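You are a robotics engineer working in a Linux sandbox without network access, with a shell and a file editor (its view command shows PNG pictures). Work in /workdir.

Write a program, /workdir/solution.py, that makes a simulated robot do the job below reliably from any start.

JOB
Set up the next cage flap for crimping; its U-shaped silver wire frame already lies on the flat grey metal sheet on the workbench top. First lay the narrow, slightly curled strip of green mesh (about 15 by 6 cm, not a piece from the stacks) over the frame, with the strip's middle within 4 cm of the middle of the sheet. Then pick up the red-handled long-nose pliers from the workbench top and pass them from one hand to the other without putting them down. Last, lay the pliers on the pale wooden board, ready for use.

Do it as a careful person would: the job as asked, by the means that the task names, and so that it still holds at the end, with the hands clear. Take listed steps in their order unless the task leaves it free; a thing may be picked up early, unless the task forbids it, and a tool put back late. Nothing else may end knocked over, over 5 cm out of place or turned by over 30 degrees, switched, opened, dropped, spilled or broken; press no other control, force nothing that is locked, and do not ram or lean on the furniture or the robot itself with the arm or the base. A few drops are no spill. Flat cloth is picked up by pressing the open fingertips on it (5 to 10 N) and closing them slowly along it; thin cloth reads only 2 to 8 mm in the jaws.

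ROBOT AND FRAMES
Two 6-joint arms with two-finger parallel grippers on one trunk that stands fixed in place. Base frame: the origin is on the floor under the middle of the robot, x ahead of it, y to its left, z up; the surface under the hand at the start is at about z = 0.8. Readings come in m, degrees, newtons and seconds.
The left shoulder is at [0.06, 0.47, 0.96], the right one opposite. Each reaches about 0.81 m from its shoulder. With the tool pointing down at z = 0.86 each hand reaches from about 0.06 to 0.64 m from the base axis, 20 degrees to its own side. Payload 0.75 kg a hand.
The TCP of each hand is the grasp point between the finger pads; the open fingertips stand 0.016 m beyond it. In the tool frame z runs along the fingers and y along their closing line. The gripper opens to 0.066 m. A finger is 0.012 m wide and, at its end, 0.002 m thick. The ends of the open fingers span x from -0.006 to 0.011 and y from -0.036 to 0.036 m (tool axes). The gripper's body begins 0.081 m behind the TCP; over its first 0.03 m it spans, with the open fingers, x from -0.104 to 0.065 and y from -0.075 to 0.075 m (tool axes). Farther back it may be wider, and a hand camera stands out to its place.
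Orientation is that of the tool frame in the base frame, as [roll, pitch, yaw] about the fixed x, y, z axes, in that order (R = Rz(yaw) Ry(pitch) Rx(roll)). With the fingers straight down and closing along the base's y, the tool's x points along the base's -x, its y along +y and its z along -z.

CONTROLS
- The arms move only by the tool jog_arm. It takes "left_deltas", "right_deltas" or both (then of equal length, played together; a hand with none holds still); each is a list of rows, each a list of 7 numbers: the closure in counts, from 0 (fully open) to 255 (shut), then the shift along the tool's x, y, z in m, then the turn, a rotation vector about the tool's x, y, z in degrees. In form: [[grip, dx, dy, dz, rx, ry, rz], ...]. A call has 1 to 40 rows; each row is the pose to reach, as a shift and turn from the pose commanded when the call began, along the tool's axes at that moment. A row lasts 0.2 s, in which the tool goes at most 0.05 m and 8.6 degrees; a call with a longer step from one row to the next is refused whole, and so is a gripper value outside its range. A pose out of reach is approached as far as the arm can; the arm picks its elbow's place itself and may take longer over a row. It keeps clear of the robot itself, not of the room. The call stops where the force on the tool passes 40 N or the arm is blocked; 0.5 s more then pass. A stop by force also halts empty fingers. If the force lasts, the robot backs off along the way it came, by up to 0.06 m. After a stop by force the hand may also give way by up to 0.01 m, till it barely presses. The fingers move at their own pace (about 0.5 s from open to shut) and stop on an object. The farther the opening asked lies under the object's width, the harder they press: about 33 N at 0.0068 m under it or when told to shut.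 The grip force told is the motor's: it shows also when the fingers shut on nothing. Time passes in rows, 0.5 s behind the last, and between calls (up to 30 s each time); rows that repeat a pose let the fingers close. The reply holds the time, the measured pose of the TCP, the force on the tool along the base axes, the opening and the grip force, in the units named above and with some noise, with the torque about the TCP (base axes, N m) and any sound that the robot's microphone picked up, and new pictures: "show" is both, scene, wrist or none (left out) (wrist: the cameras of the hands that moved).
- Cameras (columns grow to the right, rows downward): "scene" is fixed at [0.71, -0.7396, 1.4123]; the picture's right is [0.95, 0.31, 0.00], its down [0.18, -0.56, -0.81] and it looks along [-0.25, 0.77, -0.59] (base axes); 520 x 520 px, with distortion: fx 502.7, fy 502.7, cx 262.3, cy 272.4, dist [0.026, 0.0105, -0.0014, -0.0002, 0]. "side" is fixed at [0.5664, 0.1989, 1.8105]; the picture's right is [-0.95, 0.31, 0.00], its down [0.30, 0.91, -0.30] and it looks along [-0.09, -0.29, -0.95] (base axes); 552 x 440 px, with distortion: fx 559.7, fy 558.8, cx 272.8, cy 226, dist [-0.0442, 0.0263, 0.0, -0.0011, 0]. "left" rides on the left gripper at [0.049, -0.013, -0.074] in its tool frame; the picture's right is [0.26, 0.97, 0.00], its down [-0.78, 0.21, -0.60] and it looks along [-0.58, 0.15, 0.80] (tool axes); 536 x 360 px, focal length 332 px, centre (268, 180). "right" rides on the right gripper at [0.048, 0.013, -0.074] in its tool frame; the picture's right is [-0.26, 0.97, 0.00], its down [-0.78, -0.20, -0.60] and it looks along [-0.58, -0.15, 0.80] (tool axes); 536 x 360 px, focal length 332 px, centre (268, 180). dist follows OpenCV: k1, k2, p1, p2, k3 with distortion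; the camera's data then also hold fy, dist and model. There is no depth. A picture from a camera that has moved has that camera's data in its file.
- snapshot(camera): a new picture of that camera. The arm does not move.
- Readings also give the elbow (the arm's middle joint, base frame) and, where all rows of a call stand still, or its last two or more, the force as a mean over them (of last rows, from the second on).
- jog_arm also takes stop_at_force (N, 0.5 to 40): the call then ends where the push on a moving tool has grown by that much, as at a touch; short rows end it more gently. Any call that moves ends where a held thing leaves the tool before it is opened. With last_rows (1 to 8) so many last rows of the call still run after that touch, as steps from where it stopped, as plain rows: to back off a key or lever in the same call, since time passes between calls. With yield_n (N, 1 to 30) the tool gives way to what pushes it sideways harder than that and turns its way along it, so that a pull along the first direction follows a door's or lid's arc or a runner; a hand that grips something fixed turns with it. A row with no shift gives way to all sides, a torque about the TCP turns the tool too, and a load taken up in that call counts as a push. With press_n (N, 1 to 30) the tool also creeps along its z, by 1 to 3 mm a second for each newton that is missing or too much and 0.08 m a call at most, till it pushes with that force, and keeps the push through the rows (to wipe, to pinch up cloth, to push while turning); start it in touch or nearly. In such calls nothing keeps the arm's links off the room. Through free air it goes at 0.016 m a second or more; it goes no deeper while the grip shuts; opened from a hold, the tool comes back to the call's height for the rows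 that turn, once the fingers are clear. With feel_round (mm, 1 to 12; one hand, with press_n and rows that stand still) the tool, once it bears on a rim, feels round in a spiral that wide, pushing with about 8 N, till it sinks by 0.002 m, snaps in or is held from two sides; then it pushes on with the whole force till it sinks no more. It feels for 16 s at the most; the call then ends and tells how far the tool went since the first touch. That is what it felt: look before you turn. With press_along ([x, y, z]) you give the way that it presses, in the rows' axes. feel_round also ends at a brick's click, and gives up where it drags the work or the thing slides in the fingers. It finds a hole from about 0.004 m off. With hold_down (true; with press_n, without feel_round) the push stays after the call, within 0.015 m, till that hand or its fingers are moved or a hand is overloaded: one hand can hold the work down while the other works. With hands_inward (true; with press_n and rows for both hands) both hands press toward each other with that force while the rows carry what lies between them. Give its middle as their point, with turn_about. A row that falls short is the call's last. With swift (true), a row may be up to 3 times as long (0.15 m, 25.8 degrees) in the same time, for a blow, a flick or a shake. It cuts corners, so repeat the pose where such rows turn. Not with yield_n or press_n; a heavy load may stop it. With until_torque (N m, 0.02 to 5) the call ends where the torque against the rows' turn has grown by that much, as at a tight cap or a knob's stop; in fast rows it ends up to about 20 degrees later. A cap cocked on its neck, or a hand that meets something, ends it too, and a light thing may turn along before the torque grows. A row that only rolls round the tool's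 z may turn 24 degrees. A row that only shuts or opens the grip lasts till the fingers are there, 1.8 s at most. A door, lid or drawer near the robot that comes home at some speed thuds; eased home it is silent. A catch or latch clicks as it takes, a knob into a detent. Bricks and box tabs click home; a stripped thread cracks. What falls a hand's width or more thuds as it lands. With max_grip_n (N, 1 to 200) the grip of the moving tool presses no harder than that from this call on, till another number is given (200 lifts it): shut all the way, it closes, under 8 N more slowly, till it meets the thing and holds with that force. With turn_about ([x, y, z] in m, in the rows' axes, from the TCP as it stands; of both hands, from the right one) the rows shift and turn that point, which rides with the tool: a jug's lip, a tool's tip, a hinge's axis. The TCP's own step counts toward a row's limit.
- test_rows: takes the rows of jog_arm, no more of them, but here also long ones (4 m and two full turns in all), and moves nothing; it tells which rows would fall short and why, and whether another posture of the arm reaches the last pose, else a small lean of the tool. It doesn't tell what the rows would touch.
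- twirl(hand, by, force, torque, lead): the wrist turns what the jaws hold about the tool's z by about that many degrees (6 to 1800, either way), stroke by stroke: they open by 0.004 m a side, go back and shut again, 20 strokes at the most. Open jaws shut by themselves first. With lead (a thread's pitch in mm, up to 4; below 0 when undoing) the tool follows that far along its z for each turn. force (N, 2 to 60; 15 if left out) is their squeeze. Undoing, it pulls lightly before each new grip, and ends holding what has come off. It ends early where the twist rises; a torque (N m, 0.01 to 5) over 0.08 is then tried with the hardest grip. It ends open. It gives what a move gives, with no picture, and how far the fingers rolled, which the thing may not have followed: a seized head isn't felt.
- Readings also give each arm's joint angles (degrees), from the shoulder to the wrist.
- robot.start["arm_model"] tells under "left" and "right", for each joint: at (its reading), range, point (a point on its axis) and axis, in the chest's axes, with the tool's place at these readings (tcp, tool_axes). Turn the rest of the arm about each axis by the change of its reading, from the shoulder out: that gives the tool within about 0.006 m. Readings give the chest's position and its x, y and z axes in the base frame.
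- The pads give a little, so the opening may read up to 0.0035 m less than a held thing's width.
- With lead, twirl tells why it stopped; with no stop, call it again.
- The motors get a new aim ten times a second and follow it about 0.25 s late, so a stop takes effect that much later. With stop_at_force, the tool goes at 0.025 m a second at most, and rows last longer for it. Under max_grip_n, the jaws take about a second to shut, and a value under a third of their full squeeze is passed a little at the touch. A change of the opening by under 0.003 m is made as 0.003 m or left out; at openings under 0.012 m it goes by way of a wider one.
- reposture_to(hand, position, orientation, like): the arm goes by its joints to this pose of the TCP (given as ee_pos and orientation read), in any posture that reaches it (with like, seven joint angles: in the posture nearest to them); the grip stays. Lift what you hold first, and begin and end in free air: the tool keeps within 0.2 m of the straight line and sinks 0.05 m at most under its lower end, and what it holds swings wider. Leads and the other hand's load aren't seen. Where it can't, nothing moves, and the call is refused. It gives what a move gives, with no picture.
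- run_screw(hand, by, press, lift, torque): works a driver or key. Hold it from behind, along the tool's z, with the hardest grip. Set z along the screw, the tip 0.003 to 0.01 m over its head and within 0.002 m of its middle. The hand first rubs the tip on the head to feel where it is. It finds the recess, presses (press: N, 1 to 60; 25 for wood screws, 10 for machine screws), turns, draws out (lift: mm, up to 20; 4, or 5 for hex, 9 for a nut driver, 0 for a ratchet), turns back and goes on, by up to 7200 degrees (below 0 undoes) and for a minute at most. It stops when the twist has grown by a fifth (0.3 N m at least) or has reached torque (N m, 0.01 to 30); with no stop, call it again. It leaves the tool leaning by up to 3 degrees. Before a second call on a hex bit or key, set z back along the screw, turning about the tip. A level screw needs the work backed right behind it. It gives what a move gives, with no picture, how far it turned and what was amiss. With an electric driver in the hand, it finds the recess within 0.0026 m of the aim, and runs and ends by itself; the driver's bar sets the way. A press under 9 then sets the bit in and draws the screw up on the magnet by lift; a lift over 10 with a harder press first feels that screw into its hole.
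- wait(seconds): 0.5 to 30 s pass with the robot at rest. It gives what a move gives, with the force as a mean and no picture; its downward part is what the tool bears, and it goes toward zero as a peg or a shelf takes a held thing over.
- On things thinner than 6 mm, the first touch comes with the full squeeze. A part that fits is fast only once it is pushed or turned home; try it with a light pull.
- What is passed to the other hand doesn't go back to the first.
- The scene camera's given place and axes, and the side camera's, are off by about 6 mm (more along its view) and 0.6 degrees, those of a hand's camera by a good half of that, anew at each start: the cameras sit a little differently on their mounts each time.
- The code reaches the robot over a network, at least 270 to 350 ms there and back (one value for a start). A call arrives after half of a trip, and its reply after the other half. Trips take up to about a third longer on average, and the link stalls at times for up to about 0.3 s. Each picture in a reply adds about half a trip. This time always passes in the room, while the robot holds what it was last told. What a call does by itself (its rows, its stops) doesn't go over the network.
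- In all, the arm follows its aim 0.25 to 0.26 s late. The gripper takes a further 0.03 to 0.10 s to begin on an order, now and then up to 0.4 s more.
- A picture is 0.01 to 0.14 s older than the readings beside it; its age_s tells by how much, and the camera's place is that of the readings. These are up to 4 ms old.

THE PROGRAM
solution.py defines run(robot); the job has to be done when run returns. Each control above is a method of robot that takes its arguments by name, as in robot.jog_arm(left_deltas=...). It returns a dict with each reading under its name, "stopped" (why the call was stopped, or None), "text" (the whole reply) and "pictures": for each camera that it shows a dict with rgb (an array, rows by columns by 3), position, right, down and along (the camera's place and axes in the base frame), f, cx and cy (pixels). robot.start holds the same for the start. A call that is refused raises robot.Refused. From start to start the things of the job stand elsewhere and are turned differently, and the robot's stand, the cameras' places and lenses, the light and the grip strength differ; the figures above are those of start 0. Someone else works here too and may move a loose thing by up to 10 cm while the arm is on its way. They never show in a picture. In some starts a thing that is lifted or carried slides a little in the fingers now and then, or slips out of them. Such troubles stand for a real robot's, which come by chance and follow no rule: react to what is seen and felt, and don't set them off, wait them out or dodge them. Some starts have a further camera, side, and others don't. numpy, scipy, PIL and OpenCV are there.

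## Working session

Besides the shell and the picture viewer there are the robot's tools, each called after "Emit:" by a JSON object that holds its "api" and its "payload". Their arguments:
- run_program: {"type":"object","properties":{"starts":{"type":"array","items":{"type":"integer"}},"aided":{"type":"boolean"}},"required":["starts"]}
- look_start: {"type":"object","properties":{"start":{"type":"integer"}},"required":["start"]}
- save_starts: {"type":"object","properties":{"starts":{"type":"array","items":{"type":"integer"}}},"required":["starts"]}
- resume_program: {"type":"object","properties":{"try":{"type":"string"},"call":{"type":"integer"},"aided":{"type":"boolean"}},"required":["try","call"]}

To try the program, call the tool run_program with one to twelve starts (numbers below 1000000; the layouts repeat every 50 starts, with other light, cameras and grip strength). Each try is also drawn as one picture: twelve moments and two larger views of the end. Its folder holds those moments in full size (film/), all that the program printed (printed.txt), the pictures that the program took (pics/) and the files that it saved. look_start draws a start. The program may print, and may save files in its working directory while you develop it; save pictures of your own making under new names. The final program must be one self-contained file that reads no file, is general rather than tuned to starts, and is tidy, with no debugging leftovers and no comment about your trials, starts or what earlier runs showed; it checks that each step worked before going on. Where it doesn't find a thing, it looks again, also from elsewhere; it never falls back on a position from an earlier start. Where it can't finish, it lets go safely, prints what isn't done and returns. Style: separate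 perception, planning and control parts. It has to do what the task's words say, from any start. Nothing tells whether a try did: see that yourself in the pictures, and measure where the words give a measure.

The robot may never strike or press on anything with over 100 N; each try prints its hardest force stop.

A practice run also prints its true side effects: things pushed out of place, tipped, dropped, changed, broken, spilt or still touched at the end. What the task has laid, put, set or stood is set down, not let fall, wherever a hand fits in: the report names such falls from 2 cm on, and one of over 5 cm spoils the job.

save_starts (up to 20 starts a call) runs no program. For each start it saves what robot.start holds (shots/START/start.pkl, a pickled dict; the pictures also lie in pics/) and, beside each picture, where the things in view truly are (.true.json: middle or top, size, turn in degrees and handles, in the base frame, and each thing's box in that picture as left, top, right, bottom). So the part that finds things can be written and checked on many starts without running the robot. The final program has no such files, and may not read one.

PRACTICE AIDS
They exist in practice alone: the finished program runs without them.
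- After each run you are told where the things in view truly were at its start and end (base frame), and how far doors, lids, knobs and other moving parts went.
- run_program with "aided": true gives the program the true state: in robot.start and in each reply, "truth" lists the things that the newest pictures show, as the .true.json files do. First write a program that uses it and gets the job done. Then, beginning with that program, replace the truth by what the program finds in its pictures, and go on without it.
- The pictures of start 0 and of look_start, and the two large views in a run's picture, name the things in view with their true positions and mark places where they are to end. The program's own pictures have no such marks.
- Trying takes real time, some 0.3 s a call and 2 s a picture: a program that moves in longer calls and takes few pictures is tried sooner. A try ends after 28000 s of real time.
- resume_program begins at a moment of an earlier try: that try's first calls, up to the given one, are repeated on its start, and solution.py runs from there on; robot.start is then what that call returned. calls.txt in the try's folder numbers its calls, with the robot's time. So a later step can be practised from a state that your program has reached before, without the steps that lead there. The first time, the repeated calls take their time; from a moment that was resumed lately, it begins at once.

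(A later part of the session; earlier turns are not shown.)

```bash
cd /workdir && sed -n 460,1090p solution.py | cut -c1-200 | head -c 29000
```

```text
                                              (0.06, 0.035, -0.14), (0.025, 0.075, -0.08), (-0.025, 0.075, -0.08),
                                              (0.03, 0.06, -0.05), (-0.02, 0.06, -0.05)] for y in (y, -y)])


def fingers(tool, opening):
    return [tool.apply((FINGER + [0, opening / 2, 0]) * [1, side, 1]) for side in (1, -1)]


def arm_parts(calibration, hand, angles, opening):
    """Sets of points whose hulls together cover an arm."""
    tool = calibration.tool(hand, angles)
    shoulder, elbow, wrist = calibration.models[hand].chain(angles)[2][[1, 2, 4]]
    spine = np.vstack([np.linspace(shoulder, elbow, 5), np.linspace(elbow, wrist, 5), tool.apply([[0, 0, -0.13]])])
    return fingers(tool, opening) + [tool.apply(GRIPPER)] + [point + 0.045 * CUBE for point in spine]


class Sight(View):
    """A view that knows which of its pixels the robot itself covers, its colours balanced by the bench's wood."""

    def __init__(self, picture, pose, parts, usual_balance=None):
        super().__init__(picture, pose)
        self.tones = np.log(cv2.GaussianBlur(self.rgb.astype(np.float32), (0, 0), 0.6) + 8)
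        self.clear = np.ones(self.rgb.shape[:2], np.float32)
        for part in parts:
            if np.all((part - self.pose.p) @ self.pose.R[:, 2] > 0.005):
                cv2.fillConvexPoly(self.clear, cv2.convexHull(self.project(part).round().astype(np.int32)), 0)
        self.clear = cv2.erode(self.clear, np.ones((5, 5)), borderValue=0)
        self.balance = self.wood_balance()
        if usual_balance is not None and np.ptp(self.balance - usual_balance) > 0.05:
            self.balance = usual_balance
        self.tones += self.balance

    def wood_balance(self):
        """What to add to the tones so that the bench gets the tone of wood."""
        grid = bench_grid((0.3, 0.8), (-0.4, 0.4), 0.01)
        tones = self.sample(self.tones, grid)
        wood = tones[(self.sample(self.clear, grid) > 0.99) & (wood_cue(tones) > 0.5)]
        if len(wood) <= 50:
            return np.full(3, -np.median(self.tones[..., 1]))
        return WOOD_TONE - np.median(wood[yellowness(wood) < np.percentile(yellowness(wood), 20) + 0.06], axis=0)


def ramp(values, zero, one):
    return np.clip((values - zero) / (one - zero), 0, 1)


def warmth(tones):
    return tones[..., 0] - tones[..., 1]


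def yellowness(tones):
    return tones[..., 1] - tones[..., 2] - warmth(tones)


def wood_cue(tones):
    return ramp(warmth(tones), 0.10, 0.18) * ramp(warmth(tones), 0.7, 0.5)


def sheet_cue(tones):
    return ramp(np.abs(warmth(tones) + 0.02), 0.17, 0.11) * ramp(tones[..., 1], -1.3, -0.9)


def board_cue(tones):
    """Wood of a yellower hue than the bench's, or so bright that it looks white."""
    yellow = ramp(yellowness(tones), 0.0, 0.05) * ramp(warmth(tones), 0.02, 0.06) * ramp(tones[..., 1], -0.6, -0.3)
    white = ramp(np.abs(warmth(tones) - 0.01), 0.1, 0.06) * ramp(tones[..., 1], 0.15, 0.4)
    return np.maximum(yellow, white)


def red_cue(tones):
    """Red, also where a sheen turns it toward purple."""
    blueness = np.minimum(tones[..., 2] - tones[..., 1] + 0.2, 0.6)
    return ramp(np.minimum(warmth(tones) + blueness, 4 * warmth(tones)), 0.45, 0.75)


def wire_cue(tones):
    """Thin lines that are both greener and darker than what lies round them."""
    kernel = np.ones((5, 5), np.uint8)
    greener = cv2.morphologyEx(warmth(tones), cv2.MORPH_BLACKHAT, kernel)
    darker = cv2.morphologyEx(tones[..., 0], cv2.MORPH_BLACKHAT, kernel)
    return np.clip(np.minimum(4 * greener, 3 * darker), 0, 1)


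def mesh_cue(tones):
    """Wires close together, with the bench or the sheet showing through."""
    return ramp(cv2.blur(wire_cue(tones), (9, 9)), 0.04, 0.12) * ramp(cv2.blur(warmth(tones), (9, 9)), -0.25, -0.15)


def silver_cue(tones):
    """Thin lines that are brighter than what lies round them and, unlike the seams, not warm."""
    brighter = cv2.morphologyEx(tones[..., 2], cv2.MORPH_TOPHAT, np.ones((5, 5), np.uint8))
    return ramp(brighter, 0.1, 0.3) * ramp(tones[..., 0] - tones[..., 2], 0.15, 0.05)


def evidence(sights, cue, grid):
    """The cue on a grid, from -1 to 1 and mostly by the sharpest sights; 0 where none sees."""
    total, weight = 0.0, 1e-9
    for sight in sights:
        offset = (grid - sight.pose.p).astype(np.float32)
        sharpness = sight.focal[0] ** 2 * 1e-6 * np.abs(offset[..., 2]) / np.sum(offset ** 2, axis=-1) ** 1.5
        share = (sight.sample(sight.clear, grid) > 0.99) * sharpness ** 2
        total = total + share * (2 * cue(sight.sample(sight.tones, grid)) - 1)
        weight = weight + share
    return (total / weight).astype(np.float32)


@dataclass(frozen=True)
class Pattern:
    """How a thing looks from above: its cue shows at the inner points and not at the outer ones."""
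    cue: object
    height: float
    inner: np.ndarray
    outer: np.ndarray
    enough: float
    period: float = 180.0
    arch: float = 0.0

    def kernel(self, turn, step, half):
        kernel = np.zeros((2 * half + 1, 2 * half + 1), np.float32)
        for points, weight in ((self.inner, 0.5), (self.outer, -0.5)):
            cells = np.round(points @ rot([0, 0, turn])[:2, :2].T / step).astype(int) + half
            np.add.at(kernel, tuple(cells.T), weight / len(points))
        return kernel

    def match(self, sights, frame, reach, step, turns):
        """The best pose within reach of a frame and at these turns from it, and its score (1 at best)."""
        half = int(np.linalg.norm(self.outer, axis=1).max() / step) + 2
        spans = np.round(np.broadcast_to(reach, 2) / step).astype(int)
        u, v = step * np.mgrid[-half - spans[0]:half + spans[0] + 1, -half - spans[1]:half + spans[1] + 1]
        surface = np.stack([u, v, -self.arch * np.minimum((2 * u / STRIP_SIZE[0]) ** 2, 1.0)], axis=-1)
        image = cv2.GaussianBlur(evidence(sights, self.cue, frame.apply(surface)), (0, 0), 0.8)
        found = []
        for turn in turns:
            scores = cv2.matchTemplate(image, self.kernel(turn, step, half), cv2.TM_CCORR)
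            _, score, _, (column, row) = cv2.minMaxLoc(scores)
            found.append((score, turn, *((row, column) - spans) * step))
        score, turn, du, dv = max(found)
        return frame @ flat_pose(du, dv, 0.0, turn), score

    def search(self, sights, near=None, reach=0.15):
        """The best pose on the whole bench, or within reach of a place, and its score."""
        if near is None:
            near, reach = np.mean(BENCH_AREA, axis=1), np.ptp(BENCH_AREA, axis=1) / 2
        frame = flat_pose(near[0], near[1], BENCH_Z + self.height, 0.0)
        pose, _ = self.match(sights, frame, reach, 0.0015, np.arange(0.0, self.period, 7.5))
        return self.match(sights, pose, 0.012, 0.0015, np.arange(-6.0, 6.1, 1.0))


def lattice(us, vs):
    return np.array(list(itertools.product(us, vs)))


def block(size, spacing=0.002):
    """Points that fill a rectangle about the origin."""
    return lattice(*(np.linspace(-side / 2, side / 2, int(side / spacing) + 1) for side in size))


def slab_pattern(cue, height, size, rim, enough):
    around = block(size + 2 * rim)
    return Pattern(cue, height, block(size - 0.002), around[np.any(np.abs(around) > size / 2 + 0.001, axis=1)], enough)


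def grid_pattern():
    """The strip wire by wire: the cue shows on the wires, and neither between nor beside them."""
    long_wires, cross_wires = MESH_PITCH * np.arange(-2, 3), MESH_PITCH * np.arange(-5.5, 6)
    along, across = np.arange(-0.071, 0.072, 0.001), np.arange(-0.029, 0.030, 0.001)
    gaps = np.r_[MESH_PITCH * np.arange(-2.5, 3), -3 * MESH_PITCH, 3 * MESH_PITCH]
    return Pattern(wire_cue, 0.0133, np.vstack([lattice(along, long_wires), lattice(cross_wires, across)]),
                   np.vstack([lattice(along, gaps), lattice(MESH_PITCH * np.r_[-6.5, -6:7, 6.5], across)]),
                   0.1, arch=0.0127)


def handle_balls(hinge=0.0):
    """Balls that make up the two red handles, in the pliers' frame; the second swings on the hinge."""
    u = np.linspace(HANDLE[0, 0], HANDLE[-1, 0], 36)
    v, radii = (np.interp(-u, -HANDLE[:, 0], HANDLE[:, k]) for k in (1, 2))
    fixed = np.c_[u, v, 0 * u]
    return np.vstack([fixed, fixed * [1, -1, 1] @ rot([0, 0, -hinge]).T]), np.r_[radii, radii]


def handles_pattern():
    centres, radii = handle_balls()
    points = block((0.24, 0.08), 0.001)
    gap = np.min(np.linalg.norm(points[:, None] - centres[:, :2], axis=2) - radii, axis=1)
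    return Pattern(red_cue, PLIERS_HEIGHT, points[gap < 0], points[(gap > 0.002) & (gap < 0.012)], 0.35, 360.0)


SHEET_SIZE = np.array([0.25, 0.185])
BOARD_SIZE, BOARD_HEIGHT = np.array([0.24, 0.14]), 0.015
STRIP_SIZE, MESH_PITCH = np.array([0.146, 0.061]), 0.0127
PLIERS_HEIGHT, HANDLE_FLATNESS = 0.007, 0.72
HANDLE = np.array([[-0.0307, -0.0118, 0.0053], [-0.038, -0.0143, 0.0045], [-0.056, -0.0188, 0.0050],
                   [-0.073, -0.0207, 0.0049], [-0.0955, -0.0203, 0.0042]])
HANDLES_MIDDLE = np.array([-0.06, 0.0, 0.0])
SHEET = slab_pattern(sheet_cue, 0.002, SHEET_SIZE, 0.02, 0.5)
BOARD = slab_pattern(board_cue, BOARD_HEIGHT, BOARD_SIZE, 0.02, 0.45)
STRIP = slab_pattern(mesh_cue, 0.009, STRIP_SIZE, 0.02, 0.4)
STRIP_WIRES = grid_pattern()
PLIERS = handles_pattern()
PATTERNS = {"sheet": SHEET, "board": BOARD, "strip": STRIP, "pliers": PLIERS}


def fit_strip(sight, guess, reach):
    """The strip's pose from its wires, near a guess; None if they aren't there."""
    pose, score = STRIP_WIRES.match([sight], guess, reach, 0.001, np.arange(-5.0, 5.1, 1.0))
    if score < STRIP_WIRES.enough:
        return None
    return STRIP_WIRES.match([sight], pose, 0.002, 0.0006, np.arange(-1.0, 1.1, 0.5))[0]


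def frame_middle(sight, sheet):
    """The middle of the silver wire that lies on the sheet, in the sheet's frame."""
    grid = bench_grid(*np.outer(SHEET_SIZE / 2 - 0.01, [-1, 1]), 0.001, 0.001)
    wire = grid[evidence([sight], silver_cue, sheet.apply(grid)) > 0.5]
    if len(wire) < 100:
        raise Trouble("the wire frame did not show on the sheet")
    return wire.mean(axis=0)


def red_contours(sight):
    """Outlines of what is red, closed over streaks of sheen."""
    red = ((red_cue(sight.tones) > 0.5) & (sight.clear > 0)).astype(np.uint8)
    contours = cv2.findContours(cv2.morphologyEx(red, cv2.MORPH_CLOSE, np.ones((7, 7))),
                                cv2.RETR_EXTERNAL, cv2.CHAIN_APPROX_NONE)[0]
    return [line for line in contours if len(line) > 15]


def red_patches(sight):
    """A mask of what is red, together with the sheen that it encloses."""
    return cv2.drawContours(np.zeros_like(sight.clear), red_contours(sight), -1, 1.0, cv2.FILLED)


def red_outline(sight):
    """Rays along the outlines of red patches, but for where the robot or the picture's edge cuts them."""
    pixels = np.vstack([np.zeros((0, 2), int)] + [line[:, 0] for line in red_contours(sight)])
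    pixels = pixels[cv2.erode(sight.clear, np.ones((5, 5)))[pixels[:, 1], pixels[:, 0]] > 0]
    return sight.rays(pixels.astype(float)) if len(pixels) else np.zeros((0, 3))


def outline_misses(pose, hinge, sight, rays):
    """By how much rays pass outside the handles, and how far along them that is."""
    centres, radii = handle_balls(hinge)
    squash = np.array([1.0, 1.0, HANDLE_FLATNESS])
    to_centres = centres - pose.inverse().apply(sight.pose.p) * squash
    directions = rays @ pose.R * squash
    along = directions @ to_centres.T / np.linalg.norm(directions, axis=1, keepdims=True)
    misses = np.sqrt(np.maximum(np.sum(to_centres ** 2, axis=1) - along ** 2, 1e-12)) - radii
    return misses.min(axis=1), np.linalg.norm(to_centres, axis=1).mean()


def redness(pose, hinge, sights):
    """Of the handles' points that these sights should show, the share that is red."""
    points = pose.apply(handle_balls(hinge)[0])[None]
    seen = np.array([sight.sample(sight.clear, points)[0] > 0.99 for sight in sights])
    red = np.array([sight.sample(red_patches(sight), points)[0] > 0.5 for sight in sights])
    return (seen & red).sum() / max(seen.sum(), 20)


def fit_pliers(sights, guess, shift_spread, turn_spread):
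    """The pliers' pose from the handles' outlines, near a guess with this spread; None if they aren't there."""
    spread = np.r_[np.broadcast_to(shift_spread, 3), np.broadcast_to(turn_spread, 3), 2.0]
    outlines = [(sight, red_outline(sight)) for sight in sights]
    middle = guess.apply(HANDLES_MIDDLE)

    def unpack(state):
        change = state * spread
        turn = rot(change[3:6])
        return Pose(middle + change[:3] + turn @ (guess.p - middle), turn @ guess.R), change[6]

    def residuals(state, chosen, slack):
        parts = [state]
        for sight, rays in chosen:
            misses, distance = outline_misses(*unpack(state), sight, rays)
            misses = misses / np.hypot(slack, distance / sight.focal[0])
            parts.append(0.5 * np.sign(misses) * np.sqrt(np.log1p(misses ** 2)))
        return np.concatenate(parts)

    state = np.zeros(7)
    for slack, gate in ((0.006, 0.03), (0.002, 0.012), (0.0004, 0.005)):
        near = [(sight, rays[outline_misses(*unpack(state), sight, rays)[0] < gate]) for sight, rays in outlines]
        chosen = [(sight, rays[::len(rays) // 150 + 1]) for sight, rays in near if len(rays) > 20]
        state = least_squares(residuals, state, args=(chosen, slack), max_nfev=20).x
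    pose, hinge = unpack(state)
    return pose if redness(pose, hinge, sights) > 0.6 else None


def handles_overlap(before, after, pliers):
    """How well the red handles coincide in two sights of the hand that holds them, from 0 to 1."""
    hull = before.project(pliers.apply((handle_balls()[0][:, None] + 0.012 * CUBE).reshape(-1, 3)))
    around = cv2.fillConvexPoly(np.zeros_like(before.clear), cv2.convexHull(hull.astype(np.int32)), 1) > 0
    one, other = ((red_cue(sight.tones) > 0.5) & around for sight in (before, after))
    return (one & other).sum() / max((one | other).sum(), 1)


def covers(pose, size, points):
    """How far inside a level rectangle each point is; below zero for those outside."""
    return np.min(size / 2 - np.abs(pose.inverse().apply(points)[..., :2]), axis=-1)


def clutter_heights(sights, things, seam_y):
    """A map of what else stands on the bench: wires count as low, and all that isn't wood as tall.

    In a cold light the seams look like wires; they are left out, but for where the frame may stick out over the sheet.
    """
    grid = bench_grid(*BENCH_AREA, MAP_STEP / 3, BENCH_Z + 0.003)
    on_seam = np.abs(wrap(grid[..., 1] - seam_y, PLANK_WIDTH)) < 0.005
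    on_seam &= covers(things["sheet"], SHEET_SIZE + [0.12, 0.0], grid) < 0
    wires = cv2.dilate(((evidence(sights, silver_cue, grid) > -0.3) & ~on_seam).astype(np.uint8), np.ones((3, 3)))
    tall = cv2.blur(evidence(sights, wood_cue, grid), (11, 11)) < -0.01
    heights = np.where(tall, 0.25, 0.004 * wires)
    for name, size in (("sheet", SHEET_SIZE), ("board", BOARD_SIZE), ("strip", STRIP_SIZE), ("pliers", (0.2, 0.06))):
        own = covers(things[name], np.array(size), grid) > -0.025
        heights[own] = 0.004 * wires[own] if name == "sheet" else 0.0
    heights[grid[..., 0] < things["sheet"].p[0] - SHEET_SIZE[0] / 2] = 0.0
    return heights[::3, ::3]


# ======================================================================================
# Planning
# ======================================================================================

OTHER = {"left": "right", "right": "left"}
TOOL_POINTS = np.vstack([*fingers(flat_pose(0, 0, 0, 0), 0.026), GRIPPER, (GRIPPER + [0.003, 0, 0.016]) / 2,
                         [0, 0, -0.22] + 0.05 * CUBE])
PLIERS_POINTS = np.array([[u, side * v, -PLIERS_HEIGHT] for side in (1, -1) for u, v in
                          [(0.052, 0.002), (0.025, 0.006), (0.0, 0.01), (-0.03, 0.017), (-0.065, 0.026), (-0.1, 0.025)]])
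PLIERS_BULK = PLIERS_POINTS[PLIERS_POINTS[:, 0] > -0.07]
PLIERS_MIDDLE = np.array([-0.024, 0.0, 0.0])
PLIERS_HEEL = -0.075
STRIP_POINTS = np.c_[block(STRIP_SIZE, 0.03), np.full(15, -STRIP_WIRES.height)]
PASS_HEIGHT = BENCH_Z + 0.056
PASS_ANGLE = 88.0


@dataclass(frozen=True)
class Site:
    """A place to grip the pliers, in their frame, and how the fingers lean there.

    On the bench the fingers end lift above the pliers' underside; in the air they reach depth below it.
    Pliers that are slid by this place go by pace in each row.
    """
    u: float
    v: float
    direction: float
    opening: float
    tilts: tuple = (10, 20, 30, 38, 44, 50, 54, 57)
    squeeze: float = 200
    widths: tuple = (0.007, 0.016)
    lift: float = 0.0
    depth: float = 0.0
    pace: float = 0.008
    dislike: float = 0.0


@dataclass(frozen=True)
class Grip:
    """Fingers that come off centre swing the pliers about their heel as they close; askew ones turn them square."""
    hand: str
    site: Site
    tilt: float
    skew: float = 0.0
    swing: float = 0.0

    @property
    def swung(self):
        return flat_pose(PLIERS_HEEL, 0, 0, self.swing) @ flat_pose(-PLIERS_HEEL, 0, 0, 0)

    @property
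    def opening(self):
        return min(self.site.opening + 0.004 * abs(self.swing), FULL_OPENING)

    @cached_property
    def hold(self):
        """The tool's pose in the pliers' frame; the fingers' lowest corner is level with their underside."""
        axes = tool_axes(self.site.direction + self.skew, self.tilt)
        pad, corner = axes @ [0.005, 0.0, 0.011], axes @ [0.010, 0.0, 0.016]
        place = np.array([self.site.u - pad[0], self.site.v - pad[1], -PLIERS_HEIGHT - corner[2]])
        return self.swung @ Pose(place, axes)


@dataclass(frozen=True)
class Move:
    """A grip on the lying pliers, to lift them or else to bring them to a goal on the bench.

    They are slid there along a way (poses of the tool), or without a way just nudged by a closing finger.
    """
    cost: float = np.inf
    grip: Grip = None
    goal: Pose = None
    way: list = None


def cheapest(moves):
    return min(moves, key=lambda move: move.cost, default=Move())


# Two hands fit on one handle if they lean away from each other, and each holds the pliers level.
END = Site(-0.072, -0.0204, 3.0, 0.026, (20, 30, 38, 44, 50, 56), depth=0.003)
NECK = Site(-0.043, -0.0138, 194.0, 0.021, (20, 32, 38, 44, 51), depth=0.001)
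# By the head or a handle's tail, far pliers can be steered over the bench to where a hand can pick them up.
STEER_SITES = (Site(0.011, 0.0, 180.0, 0.034, squeeze=14, widths=(0.011, 0.026), lift=0.0015),
               Site(0.019, 0.0, 180.0, 0.034, squeeze=10, widths=(0.009, 0.024), lift=0.0015, dislike=1.5),
               Site(-0.086, -0.0205, 0.0, 0.028, squeeze=14, widths=(0.006, 0.016)),
               Site(-0.086, 0.0205, 0.0, 0.028, squeeze=14, widths=(0.006, 0.016), dislike=1.0))
# The tapering nose holds only in a square grip, for a slow, straight tug; the deeper the grip, the safer.
TUG_SITES = tuple(Site(u, 0.0, 180.0, 0.03, (30, 38, 44, 50, 54, 57, 59), squeeze=7, widths=(0.002, 0.02), lift=0.002,
                       pace=0.003, dislike=4 * ramp(u, 0.02, 0.05) ** 2) for u in np.arange(0.023, 0.05, 0.002))
NUDGE_SITES = (Site(0.028, 0.0, 180.0, 0.03, lift=0.001, dislike=1.0),
               Site(0.035, 0.0, 180.0, 0.03, lift=0.001, dislike=2.0))
NUDGE_OPENING = 0.014
SKEWS = (0, -10, 10, -20, 20, -30, 30, -40, 40)
SWINGS = (0, -5, 5, -10, 10)
SHARES = np.linspace(0, 1, 13)
SLIDE_CLEARANCE = 0.006


def strip_hold(direction, tilt):
    """The tool's pose in the strip's frame: a finger on each long edge, at the crown of its arch."""
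    axes = tool_axes(direction, tilt)
    return Pose(-axes @ [0.0025, 0.0, 0.007], axes)


def best(options, what):
    """The option of least cost, from pairs of cost and option."""
    cost, option = min(options, key=lambda pair: pair[0], default=(np.inf, None))
    if not np.isfinite(cost):
        raise Trouble(f"there is no way to {what}")
    return option


class Planner:
    """Chooses hands, grips and poses for the bench as it stands; each choice has a cost."""

    def __init__(self, calibration, things, clutter, moving=None):
        self.calibration, self.things = calibration, things
        grid = bench_grid(*BENCH_AREA, MAP_STEP / 3)[::3, ::3]
        heights = clutter
        for name, size, height in (("sheet", SHEET_SIZE, 0.003), ("board", BOARD_SIZE, BOARD_HEIGHT),
                                   ("strip", STRIP_SIZE, 0.02)):
            if name != moving:
                heights = np.maximum(heights, height * (covers(things[name], size, grid) > 0))
        self.heights = cv2.dilate(heights, np.ones((7, 7)))
        self.layings = {}

    def ground(self, points):
        cells = ((points[:, :2] - np.min(BENCH_AREA, axis=1)) / MAP_STEP).astype(int)
        return self.heights[tuple(np.clip(cells, 0, np.array(self.heights.shape) - 1).T)]

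    def crowding(self, points):
        """The cost of points that reach down into things on the bench."""
        ground = self.ground(points)
        return 0.5 * np.sum((ground > 0) * ramp(ground + BENCH_Z - points[:, 2], -0.004, 0.006))

    def strain(self, hand, pose):
        """The cost of an arm that is near full stretch, near a joint's end or near a straight wrist."""
        model = self.calibration.models[hand]
        if model.slack(pose) <= 0.001:
            return np.inf
        angles = self.calibration.readings_for(hand, pose)
        _, _, elbow, roll, pitch, spin = angles
        if not model.in_range(angles, 1.0) or pitch < 6:
            return np.inf
        return (4 * ramp(elbow, 45, 10) ** 2 + 8 * ramp(elbow, 22, 6) + ramp(elbow, 130, 165) + ramp(pitch, 25, 6)
                + ramp(pitch, 110, 126) + ramp(max(abs(roll), abs(spin)), 130, 175))

    def effort(self, hand, pose):
        strain = self.strain(hand, pose)
        return strain + self.crowding(pose.apply(TOOL_POINTS)) if np.isfinite(strain) else strain

    def viewpoint(self, hand, target, distance, direction):
        """A pose from which the hand's camera sees a place well, between and above the fingertips."""
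        mount = self.calibration.mount(hand)
        ray = mount.R @ [0.0, -0.15, 1.0]
        seen = mount.p + np.outer(np.array([1.0, 1.2, 1.5, 2.0]) * distance, ray / np.linalg.norm(ray))
        options = []
        turns, tilts = (0, 25, -25, 50, -50), range(-10, 51, 10)
        for turn, tilt, (farther, point) in itertools.product(turns, tilts, enumerate(seen)):
            axes = tool_axes(direction + turn, tilt)
            pose = Pose(target - axes @ point, axes)
            if pose.p[2] > target[2] + 0.075:
                cost = abs(turn) / 30 + abs(tilt - 5) / 30 + 0.6 * farther + self.strain(hand, pose)
                options.append((cost + 0.2 * self.crowding(pose.apply(TOOL_POINTS)), pose))
        return best(options, f"look at {target.round(2)} with the {hand} hand")

    def strip_move(self, goal):
        """The hand, its hold and where it lays the strip: at the goal, else where the other hand gets on with it."""
        strip, options = self.things["strip"], []
        midway = [flat_pose(x, y, BENCH_Z + STRIP_WIRES.height, yaw) for x, y, yaw in itertools.product(
            (0.36, 0.42), np.arange(-0.15, 0.16, 0.03), range(0, 360, 45))]
        midway = [pose for pose in midway if not self.ground(pose.apply(STRIP_POINTS)).any()
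                  and np.linalg.norm(pose.p - strip.p) > 0.04]
        for hand, direction, tilt in itertools.product(HANDS, (0, 180), (0, -10, 10, 20, 30, 40)):
            hold = strip_hold(direction, tilt)
            cost = self.strain(hand, strip @ hold) + abs(tilt) / 25
            if np.isfinite(cost):
                options += [(cost + self.effort(hand, pose @ hold), (hand, hold, pose))
                            for pose in (goal, goal @ flat_pose(0, 0, 0, 180))]
                options += [(cost + 6 + self.strain(hand, pose @ hold) + 10 * np.linalg.norm(pose.p - goal.p),
                             (hand, hold, pose)) for pose in midway]
        return best(options, "bring the strip to the sheet")

    @cached_property
    def board_places(self):
        """Poses of the pliers on the board, least cost first; only the handles' tails may overhang, at a high cost."""
        board, places = self.things["board"], []
        for du, dv, yaw in itertools.product(np.arange(-6, 7) * 0.015, np.arange(-3, 4) * 0.015, range(0, 360, 15)):
            pose = board @ flat_pose(du, dv, PLIERS_HEIGHT, yaw) @ flat_pose(*-PLIERS_MIDDLE, 0)
            margin = covers(board, BOARD_SIZE, pose.apply(PLIERS_POINTS)).min()
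            if covers(board, BOARD_SIZE, pose.apply(PLIERS_BULK)).min() > 0.003:
                cost = 2 * ramp(margin, 0.035, 0.0) ** 2 + 8 * ramp(margin, 0.006, -0.03) + 15 * np.hypot(du, dv)
                places.append((cost, pose))
        return sorted(places, key=lambda place: place[0])

    def laying(self, grip):
        """The cost of laying the pliers on the board with this grip, and the pose to lay them in."""
        if grip not in self.layings:
            found = (np.inf, None)
            for cost, pose in self.board_places:
                if cost < found[0]:
                    found = min(found, (cost + self.effort(grip.hand, pose @ grip.hold), pose), key=lambda pair: pair[0])
            self.layings[grip] = found
        return self.layings[grip]

    def taking(self, grip):
        """The cost of going on with the other hand from this grip, and that hand's grip."""
        site = NECK if grip.site == END else END
        grips = [Grip(OTHER[grip.hand], site, tilt) for tilt in site.tilts if tilt + grip.tilt >= PASS_ANGLE]
        return min([(self.laying(other)[0] + abs(other.tilt - 44) / 10, other) for other in grips],
                   key=lambda pair: pair[0], default=(np.inf, None))

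    def meeting(self, giving, taking):
        """Where the pliers change hands: in easy reach of both, and over the bare bench."""
        side, options = 1 if giving.hand == "right" else -1, []
        for x, y, direction in itertools.product(np.arange(0.36, 0.57, 0.04), np.arange(-0.15, 0.16, 0.025),
                                                 range(60, 121, 10)):
            pose = flat_pose(x, y, PASS_HEIGHT, side * direction - giving.site.direction)
            cost = self.strain(giving.hand, pose @ giving.hold) + self.strain(taking.hand, pose @ taking.hold)
            if np.isfinite(cost):
                tool = pose @ taking.hold
                cost += self.strain(taking.hand, tool.shifted(-0.045 * tool.R[:, 2])) + abs(direction - 90) / 100
                options.append((cost + self.crowding(pose.at_height(BENCH_Z + 0.007).apply(PLIERS_POINTS)) / 2, pose))
        return best(options, "pass the pliers from hand to hand")

    def grips(self, hand, sites, skews=(0,), swings=(0,)):
        """The three best grips at these sites on the pliers as they lie."""
        grips = [Grip(hand, site, *angles) for site in sites for angles in itertools.product(site.tilts, skews, swings)]
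        moves = [Move(self.effort(hand, self.things["pliers"] @ grip.hold) + grip.site.dislike + (grip.skew / 22) ** 2
                      + abs(grip.swing) / 30 + ramp(grip.tilt, 40, 60), grip) for grip in grips]
        return [move for move in sorted(moves, key=lambda move: move.cost)[:3] if np.isfinite(move.cost)]

    def squared(self, grip):
        """The pliers' pose once this grip has turned them square to the fingers."""
        return self.things["pliers"] @ grip.hold @ Grip(grip.hand, grip.site, grip.tilt).hold.inverse()

    def sliding(self, grip, goal, rises):
        """The move that slides the pliers to a goal; each rise is a way for the fingers to stand up as they go."""
        start, moves = self.squared(grip), []
        short = wrap(goal.yaw - start.yaw)
        for turn, rise in itertools.product((short, short - 360 * np.sign(short)), rises):
            if rise[-1] <= grip.tilt and abs(turn) < 200:
                places = [flat_pose(*start.p + share * (goal.p - start.p), start.yaw + share * turn) for share in SHARES]
                way = [(place @ Grip(grip.hand, grip.site, tilt).hold).shifted((grip.site.lift + SLIDE_CLEARANCE) * UP)
                       for place, tilt in zip(places, grip.tilt - rise)]
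                effort = np.mean([self.effort(grip.hand, pose) for pose in way])
                if np.isfinite(effort):
                    angles = [self.calibration.readings_for(grip.hand, pose) for pose in way]
                    scrape = np.mean([self.crowding(place.apply(PLIERS_POINTS)) for place in places])
                    if np.abs(np.diff(angles, axis=0)).max() < 30:
                        moves.append(Move(effort + 3 * scrape + rise[-1] / 60, grip, goal, way))
        return cheapest(moves)

    def steering(self, hand, onward):
        """The move that steers the pliers toward where this hand can take one of the onward grips.

        Places on low things,
```

```bash
cd /workdir && sed -n '/def steering/,/^class Job/p' solution.py
```

```text
    def steering(self, hand, onward):
        """The move that steers the pliers toward where this hand can take one of the onward grips.

        Places on low things, such as wires, are a last resort.
        """
        pliers, chosen = self.things["pliers"], self.grips(hand, STEER_SITES, SKEWS)
        places = [flat_pose(x, y, pliers.p[2], yaw) @ flat_pose(*-PLIERS_MIDDLE, 0) for x, y, yaw in itertools.product(
            np.arange(0.42, 0.70, 0.03), np.arange(-0.18, 0.19, 0.03), range(0, 360, 15))]
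        grounds = np.array([self.ground(pose.apply(PLIERS_POINTS * [1.15, 1.6, 1])).max() for pose in places])
        places, roughness = list(itertools.compress(places, grounds < 0.005)), 8 * (grounds[grounds < 0.005] > 0)
        if not chosen or not places:
            return Move()
        marks = np.array([pose.apply(PLIERS_POINTS[[0, 5]]).ravel() for pose in [pliers] + places])
        distances = 6 * cdist(marks, marks[1:])
        picking = np.array([min(cost + 2 * self.effort(hand, pose @ grip.hold) for grip, cost in onward.items())
                            for pose in places])
        by_way_of = 2 + np.min(2 * distances[1:] + roughness + picking, axis=1)
        costs = distances[0] + roughness + np.minimum(picking, by_way_of)
        found = Move()
        for taking, k in itertools.product(chosen, np.argsort(costs)):
            if taking.cost + costs[k] < found.cost and distances[0, k] > 0.2:
                move = self.sliding(taking.grip, places[k], np.outer((0, 10, 20, 32, 45), SHARES))
                found = cheapest([found, replace(move, cost=move.cost + taking.cost + costs[k])])
        return found

    def tugging(self, hand):
        """The move that draws the pliers straight in by the nose, or that first nudges it round toward the arm.

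        The fingers start by standing up a little: a stretched arm that starts by folding reads its friction as a blow.
        """
        pliers, moves = self.things["pliers"], []
        for taking, length in itertools.product(self.grips(hand, TUG_SITES, swings=SWINGS), (0.02, 0.04, 0.06)):
            goal = self.squared(taking.grip) @ flat_pose(length, 0, 0, 0)
            move = self.sliding(taking.grip, goal, [np.minimum(1 + 490 * length * SHARES, 8.3)])
            moves.append(replace(move, cost=move.cost + taking.cost + 40 * (0.06 - length)))
        askew = wrap(bearing(self.calibration.models[hand].shoulder - pliers.p) - pliers.yaw)
        if abs(askew) > 15:
            moves += [Move(nudge.cost + 1, nudge.grip, pliers @ nudge.grip.swung)
                      for nudge in self.grips(hand, NUDGE_SITES, SKEWS, [max(SWINGS) * np.sign(askew)])]
        return cheapest(moves)

    def pliers_move(self, hand, to_pass):
        """This hand's best next move on the lying pliers, whether it is to pass them on or to lay them."""
        grips = [Grip(hand, site, tilt) for site in (END, NECK) for tilt in site.tilts]
        costs = [(self.taking if to_pass else self.laying)(grip)[0] + abs(grip.tilt - 42) / 20 for grip in grips]
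        onward = {grip: cost for grip, cost in zip(grips, costs) if np.isfinite(cost)}
        if not onward:
            return Move()
        least = min(onward.values())
        found = cheapest(Move(cost + self.effort(hand, self.things["pliers"] @ grip.hold), grip)
                         for grip, cost in onward.items())
        if found.cost > least + 2:
            move = self.steering(hand, {grip: cost for grip, cost in onward.items() if 38 <= grip.tilt <= 44} or onward)
            found = cheapest([found, replace(move, cost=move.cost + 1.5)])
        if found.cost > least + 8:
            move = self.tugging(hand)
            found = cheapest([found, replace(move, cost=move.cost + least + 8)])
        return found


# ======================================================================================
# Control: moving the arms and using the cameras
# ======================================================================================

class Arm:
    """Moves one hand to true poses, making up for its joint offsets and its friction.

    A joint trails its aim by a lag that depends on the way it last turned. The lags start from
    typical values and are measured anew whenever the hand settles in free air.
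    """

    TYPICAL_LAG = np.array([[0.1, -0.3, 0.0, 0.15, 0.15, 0.15], [-0.15, -2.6, -0.7, -0.2, -0.25, -0.25]])
    LAG_GAP = np.array([[0.2, 1.5, 0.4, 0.25, 0.3, 0.25], [0.35, 3.3, 0.9, 0.6, 0.55, 0.5]])
    DEAD_BAND = np.array([0.06, 0.08, 0.12, 0.25, 0.2, 0.3])

    def __init__(self, rig, hand):
        self.rig, self.hand, self.calibration = rig, hand, rig.calibration
        self.model = rig.calibration.models[hand]
        self.closure = 0
        self.lose_track()

    @property
    def angles(self):
        reply = self.rig.reply
        return self.model.from_readings(reply[f"{self.hand}_joint angles"], reply[f"{self.hand}_ee_pos"])

    @property
    def pose(self):
        return self.calibration.tool(self.hand, self.angles)

    @property
    def width(self):
        return self.rig.reply[f"{self.hand}_width"]

    def lose_track(self):
        """After a stop the robot's commanded pose is not known; take it to be where the arm is."""
        self.aim, self.rising = self.angles, np.ones(6, bool)
        self.lag, self.in_step = self.TYPICAL_LAG.copy(), False

    def get_in_step(self):
        """Give the robot an absolute pose that holds the arm still, so that its command is known again."""
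        if self.in_step:
            return
        aim = self.angles + self.TYPICAL_LAG.mean(axis=0)
        pose = self.model.pose(aim)
        try:
            self.rig.call("reposture_to", hand=self.hand, position=pose.p.tolist(),
                          orientation=Rotation.from_matrix(pose.R).as_euler("xyz", degrees=True).tolist(),
                          like=self.model.to_readings(aim).tolist())
            self.aim = aim
        except self.rig.robot.Refused:
            pass
        self.in_step = True

    def send(self, aims, **options):
        """Command these joint aims, as rows of tool poses."""
        poses, last = [], self.aim
        for aim in aims:
            before, after = self.model.pose(last), self.model.pose(aim)
            parts = int(max(np.linalg.norm(after.p - before.p) / 0.04, np.abs(aim - last).max() / 12.0,
                            np.linalg.norm(rotvec(after.R @ before.R.T)) / 7.0)) + 1
            poses += [last + (aim - last) * k / parts for k in range(1, parts + 1)]
            last = aim
        for first in range(0, len(poses), 40):
            origin = self.model.pose(self.aim).inverse()
            steps = [origin @ self.model.pose(aim) for aim in poses[first:first + 40]]
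            rows = [[self.closure, *step.p.tolist(), *rotvec(step.R).tolist()] for step in steps]
            try:
                reply = self.rig.call("jog_arm", **{f"{self.hand}_deltas": rows}, **options)
            except self.rig.robot.Refused as refusal:
                self.lose_track()
                raise Trouble(f"a move of the {self.hand} hand was refused: {refusal}")
            self.aim = poses[first:first + 40][-1]
            if reply["stopped"] or "out of reach" in reply["text"]:
                self.lose_track()
                raise Trouble(f"the {self.hand} hand was stopped: {reply['stopped'] or 'out of reach'}")

    def follow(self, path):
        """Take the joints through these read angles; those that turn back take up their lag first."""
        self.get_in_step()
        at, aim, aims = self.angles, self.aim, []
        for angles in path:
            moves = np.abs(angles - at) > self.DEAD_BAND
            turning = moves & ((angles > at) != self.rising)
            self.rising = self.rising ^ turning
            lag = np.where(self.rising, *self.lag)
            if turning.any() and not aims:
                aims.append(np.where(turning, at + lag, aim))
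            at, aim = np.where(moves, angles, at), np.where(moves, angles + lag, aim)
            aims.append(aim)
        aims = np.clip(aims, self.model.low + 0.3, self.model.high - 0.3)
        aims[:, 2] = np.maximum(aims[:, 2], 3.0)
        self.send(aims)

    def swing(self, pose, load=None):
        """Go to a pose through free air, all joints turning evenly; neither hand nor load dips on the way."""
        points = TOOL_POINTS if load is None else np.vstack([TOOL_POINTS, load])
        floor = min(end.apply(points)[:, 2].min() for end in (self.pose, pose))
        start, goal = self.angles, self.calibration.readings_for(self.hand, pose)
        steps = max(np.linalg.norm(pose.p - self.pose.p) / 0.03, np.abs(goal - start).max() / 6.0)
        shares = np.linspace(0, 1, int(steps * (1.0 if load is None else 1.5)) + 3)[1:]
        path = [start + (goal - start) * (share + share ** 2 * (3 - 2 * share)) / 2 for share in shares]
        for angles in path[:-1]:
            lowest = min(self.calibration.tool(self.hand, angles).apply(points), key=lambda point: point[2])
            lever = np.linalg.norm(lowest[:2] - self.model.shoulder[:2])
            angles[1] -= np.degrees(max(floor - 0.002 - lowest[2], 0.0) / lever)
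        self.follow(path)
        self.note_lag()

    def trace(self, poses, step=0.01):
        """Go through poses in straight lines, by this much a row."""
        path = []
        for start, end in zip([self.pose] + poses, poses):
            steps = int(max(np.linalg.norm(end.p - start.p) / step,
                            np.linalg.norm(rotvec(end.R @ start.R.T)) / (300 * step))) + 1
            path += [start.toward(end, k / steps) for k in range(1, steps + 1)]
        self.follow([self.calibration.readings_for(self.hand, pose) for pose in path])

    def note_lag(self):
        typical = np.where(self.rising, *self.TYPICAL_LAG)
        lag = np.clip(self.aim - self.angles, typical - 2.5, typical + 2.5)
        gap = np.clip(np.where(self.rising, lag - self.lag[1], self.lag[0] - lag), *self.LAG_GAP)
        self.lag = np.where(self.rising, [lag, lag - gap], [lag + gap, lag])

    def settle(self, pose, level=0.002, upright=0.005, tries=3):
        """Correct the hand, which is near this pose and free in the air, until it is within these tolerances."""
        for _ in range(tries):
            self.note_lag()
            here = self.pose
            miss, turn = here.p - pose.p, np.linalg.norm(rotvec(here.R @ pose.R.T))
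            if np.linalg.norm(miss[:2]) < level and abs(miss[2]) < upright and turn < 1.5:
                return
            self.trace([pose.shifted(miss[2] * UP) if -upright < miss[2] < 0 else pose], 0.005)
        self.note_lag()

    def lower_onto(self, pose, press=0.003):
        """Go down to a pose that lies on the bench, aiming this much lower; tells whether the hand got there."""
        for depth in (press, press + 0.007):
            self.trace([pose.shifted(-depth * UP)], 0.004)
            if self.pose.p[2] < pose.p[2] + 0.003:
                break
        return self.pose.p[2] < pose.p[2] + 0.002 + press

    def glide_to(self, pose, forward):
        """Reach out to a pose in short, level steps, so that no joint turns back; tells whether its height is true.

        A step back comes first, to measure the lags for the way home.
        """
        self.swing(pose.shifted(0.024 * UP - 0.022 * forward))
        for back, up in ((0.037, 0.027), (0.025, 0.012), (0.015, 0.004), (0.007, 0.0005), (0.0, 0.0)):
            self.trace([pose.shifted(up * UP - back * forward)], 0.004)
            self.note_lag()
        return abs(self.pose.p[2] - pose.p[2]) < 0.0013

    def arrive(self, pose, load=None):
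        self.swing(pose, load)
        self.settle(pose)

    def open_to(self, width):
        self.get_in_step()
        self.closure = int(round(255 * (1 - np.clip(width / FULL_OPENING, 0, 1))))
        self.send([self.aim] * 2)

    def squeeze(self, force):
        """Shut the fingers with this force; a gentle grip takes longer."""
        self.get_in_step()
        self.closure = 255
        self.send([self.aim] * (4 if force > 30 else 7), max_grip_n=force)


@dataclass(frozen=True)
class Shot:
    """A picture, with each arm's angles and opening at its time."""
    camera: str
    picture: dict
    postures: dict


class Rig:
    """The robot with its newest readings, its calibration, its two arms and its cameras."""

    def __init__(self, robot):
        self.robot, self.reply = robot, robot.start
        self.calibration = Calibration(robot.start, {hand: ArmModel(robot.start, hand) for hand in HANDS})
        self.arms = {hand: Arm(self, hand) for hand in HANDS}
        self.room_cameras = [name for name in robot.start["pictures"] if name not in HANDS]
        self.room_poses = {}
        self.balances = {hand: [] for hand in HANDS}

    def call(self, control, **arguments):
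        self.reply = getattr(self.robot, control)(**arguments)
        return self.reply

    def shoot(self, camera, learn=True):
        """Take a picture; that of an empty hand in free air also improves the calibration."""
        picture = self.robot.snapshot(camera=camera)["pictures"][camera]
        if learn and camera in HANDS:
            self.calibration.learn(camera, self.arms[camera].angles, picture)
        return Shot(camera, picture, {hand: (arm.angles, arm.width) for hand, arm in self.arms.items()})

    def tool_in(self, shot, hand):
        return self.calibration.tool(hand, shot.postures[hand][0])

    def sight(self, shot):
        """A shot, placed by the calibration as it stands."""
        parts = {hand: arm_parts(self.calibration, hand, *shot.postures[hand]) for hand in HANDS}
        if shot.camera in HANDS:
            pose = self.calibration.camera(shot.camera, shot.postures[shot.camera][0])[0]
            balances = self.balances[shot.camera]
            sight = Sight(shot.picture, pose, parts[shot.camera][:2] + parts[OTHER[shot.camera]],
                          np.median(balances, axis=0) if len(balances) >= 5 else None)
            balances.append(sight.balance)
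            return sight
        if shot.camera not in self.room_poses:
            self.room_poses[shot.camera] = self.calibration.fixed_view(shot.picture).pose
        return Sight(shot.picture, self.room_poses[shot.camera], parts["left"] + parts["right"])

    def sights(self, shots):
        return [self.sight(shot) for shot in shots]

    def room_sights(self):
        return self.sights([self.shoot(camera) for camera in self.room_cameras])


# ======================================================================================
# Control: the job, step by step
# ======================================================================================

# Poses for looking over the bench, as x, y, z, yaw and tilt; the further ones are for a second look.
ROUNDS = {"left": [(0.30, 0.30, 1.05, -90, -5), (0.40, 0.10, 1.0, 60, 0), (0.52, 0.15, 0.98, -40, 25),
                   (0.22, 0.18, 1.08, 0, -10)],
          "right": [(0.24, -0.03, 1.0, 0, -10), (0.37, -0.15, 1.0, 90, -10), (0.38, -0.10, 1.0, -70, 0),
                    (0.54, -0.14, 0.98, 35, 25)]}
FURTHER_ROUNDS = {"left": [(0.42, 0.30, 1.04, 0, 10), (0.45, 0.12, 1.02, -20, 5), (0.28, 0.10, 1.0, -110, -10)],
                  "right": [(0.40, -0.25, 1.06, 0, 10), (0.45, -0.10, 1.02, 20, 5), (0.28, -0.10, 1.0, 110, -10)]}
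RESTS = {"left": (0.22, 0.38, 1.08, 0, -10), "right": (0.24, -0.33, 1.08, 0, -10)}
VIEW_DISTANCES = {"sheet": 0.33, "board": 0.3, "strip": 0.22, "pliers": 0.2}
ASIDES = (0, 25, -25)
STRIP_SQUEEZE, STRIP_WIDTHS = 6, (0.052, 0.064)
# How far above their goals things are carried; the pliers' nose must clear the board even if they tip in the fingers.
STRIP_CLEARANCE, PLIERS_CLEARANCE = 0.03 * UP, 0.048 * UP


def tool_pose(x, y, z, yaw, tilt):
    return Pose(np.array([x, y, z]), tool_axes(yaw, tilt))


def apart(one, other):
    return np.linalg.norm(one.p[:2] - other.p[:2])


@dataclass(frozen=True)
class Load:
    """What a hand grips: the tool's pose in the thing's frame, and how the fingers stand on it."""
    name: str
    hold: Pose
    opening: float
    squeeze: float
    widths: tuple

    @staticmethod
    def of_pliers(grip):
        return Load("pliers", grip.hold, grip.site.opening, grip.site.squeeze, grip.site.widths)


class Job:
```

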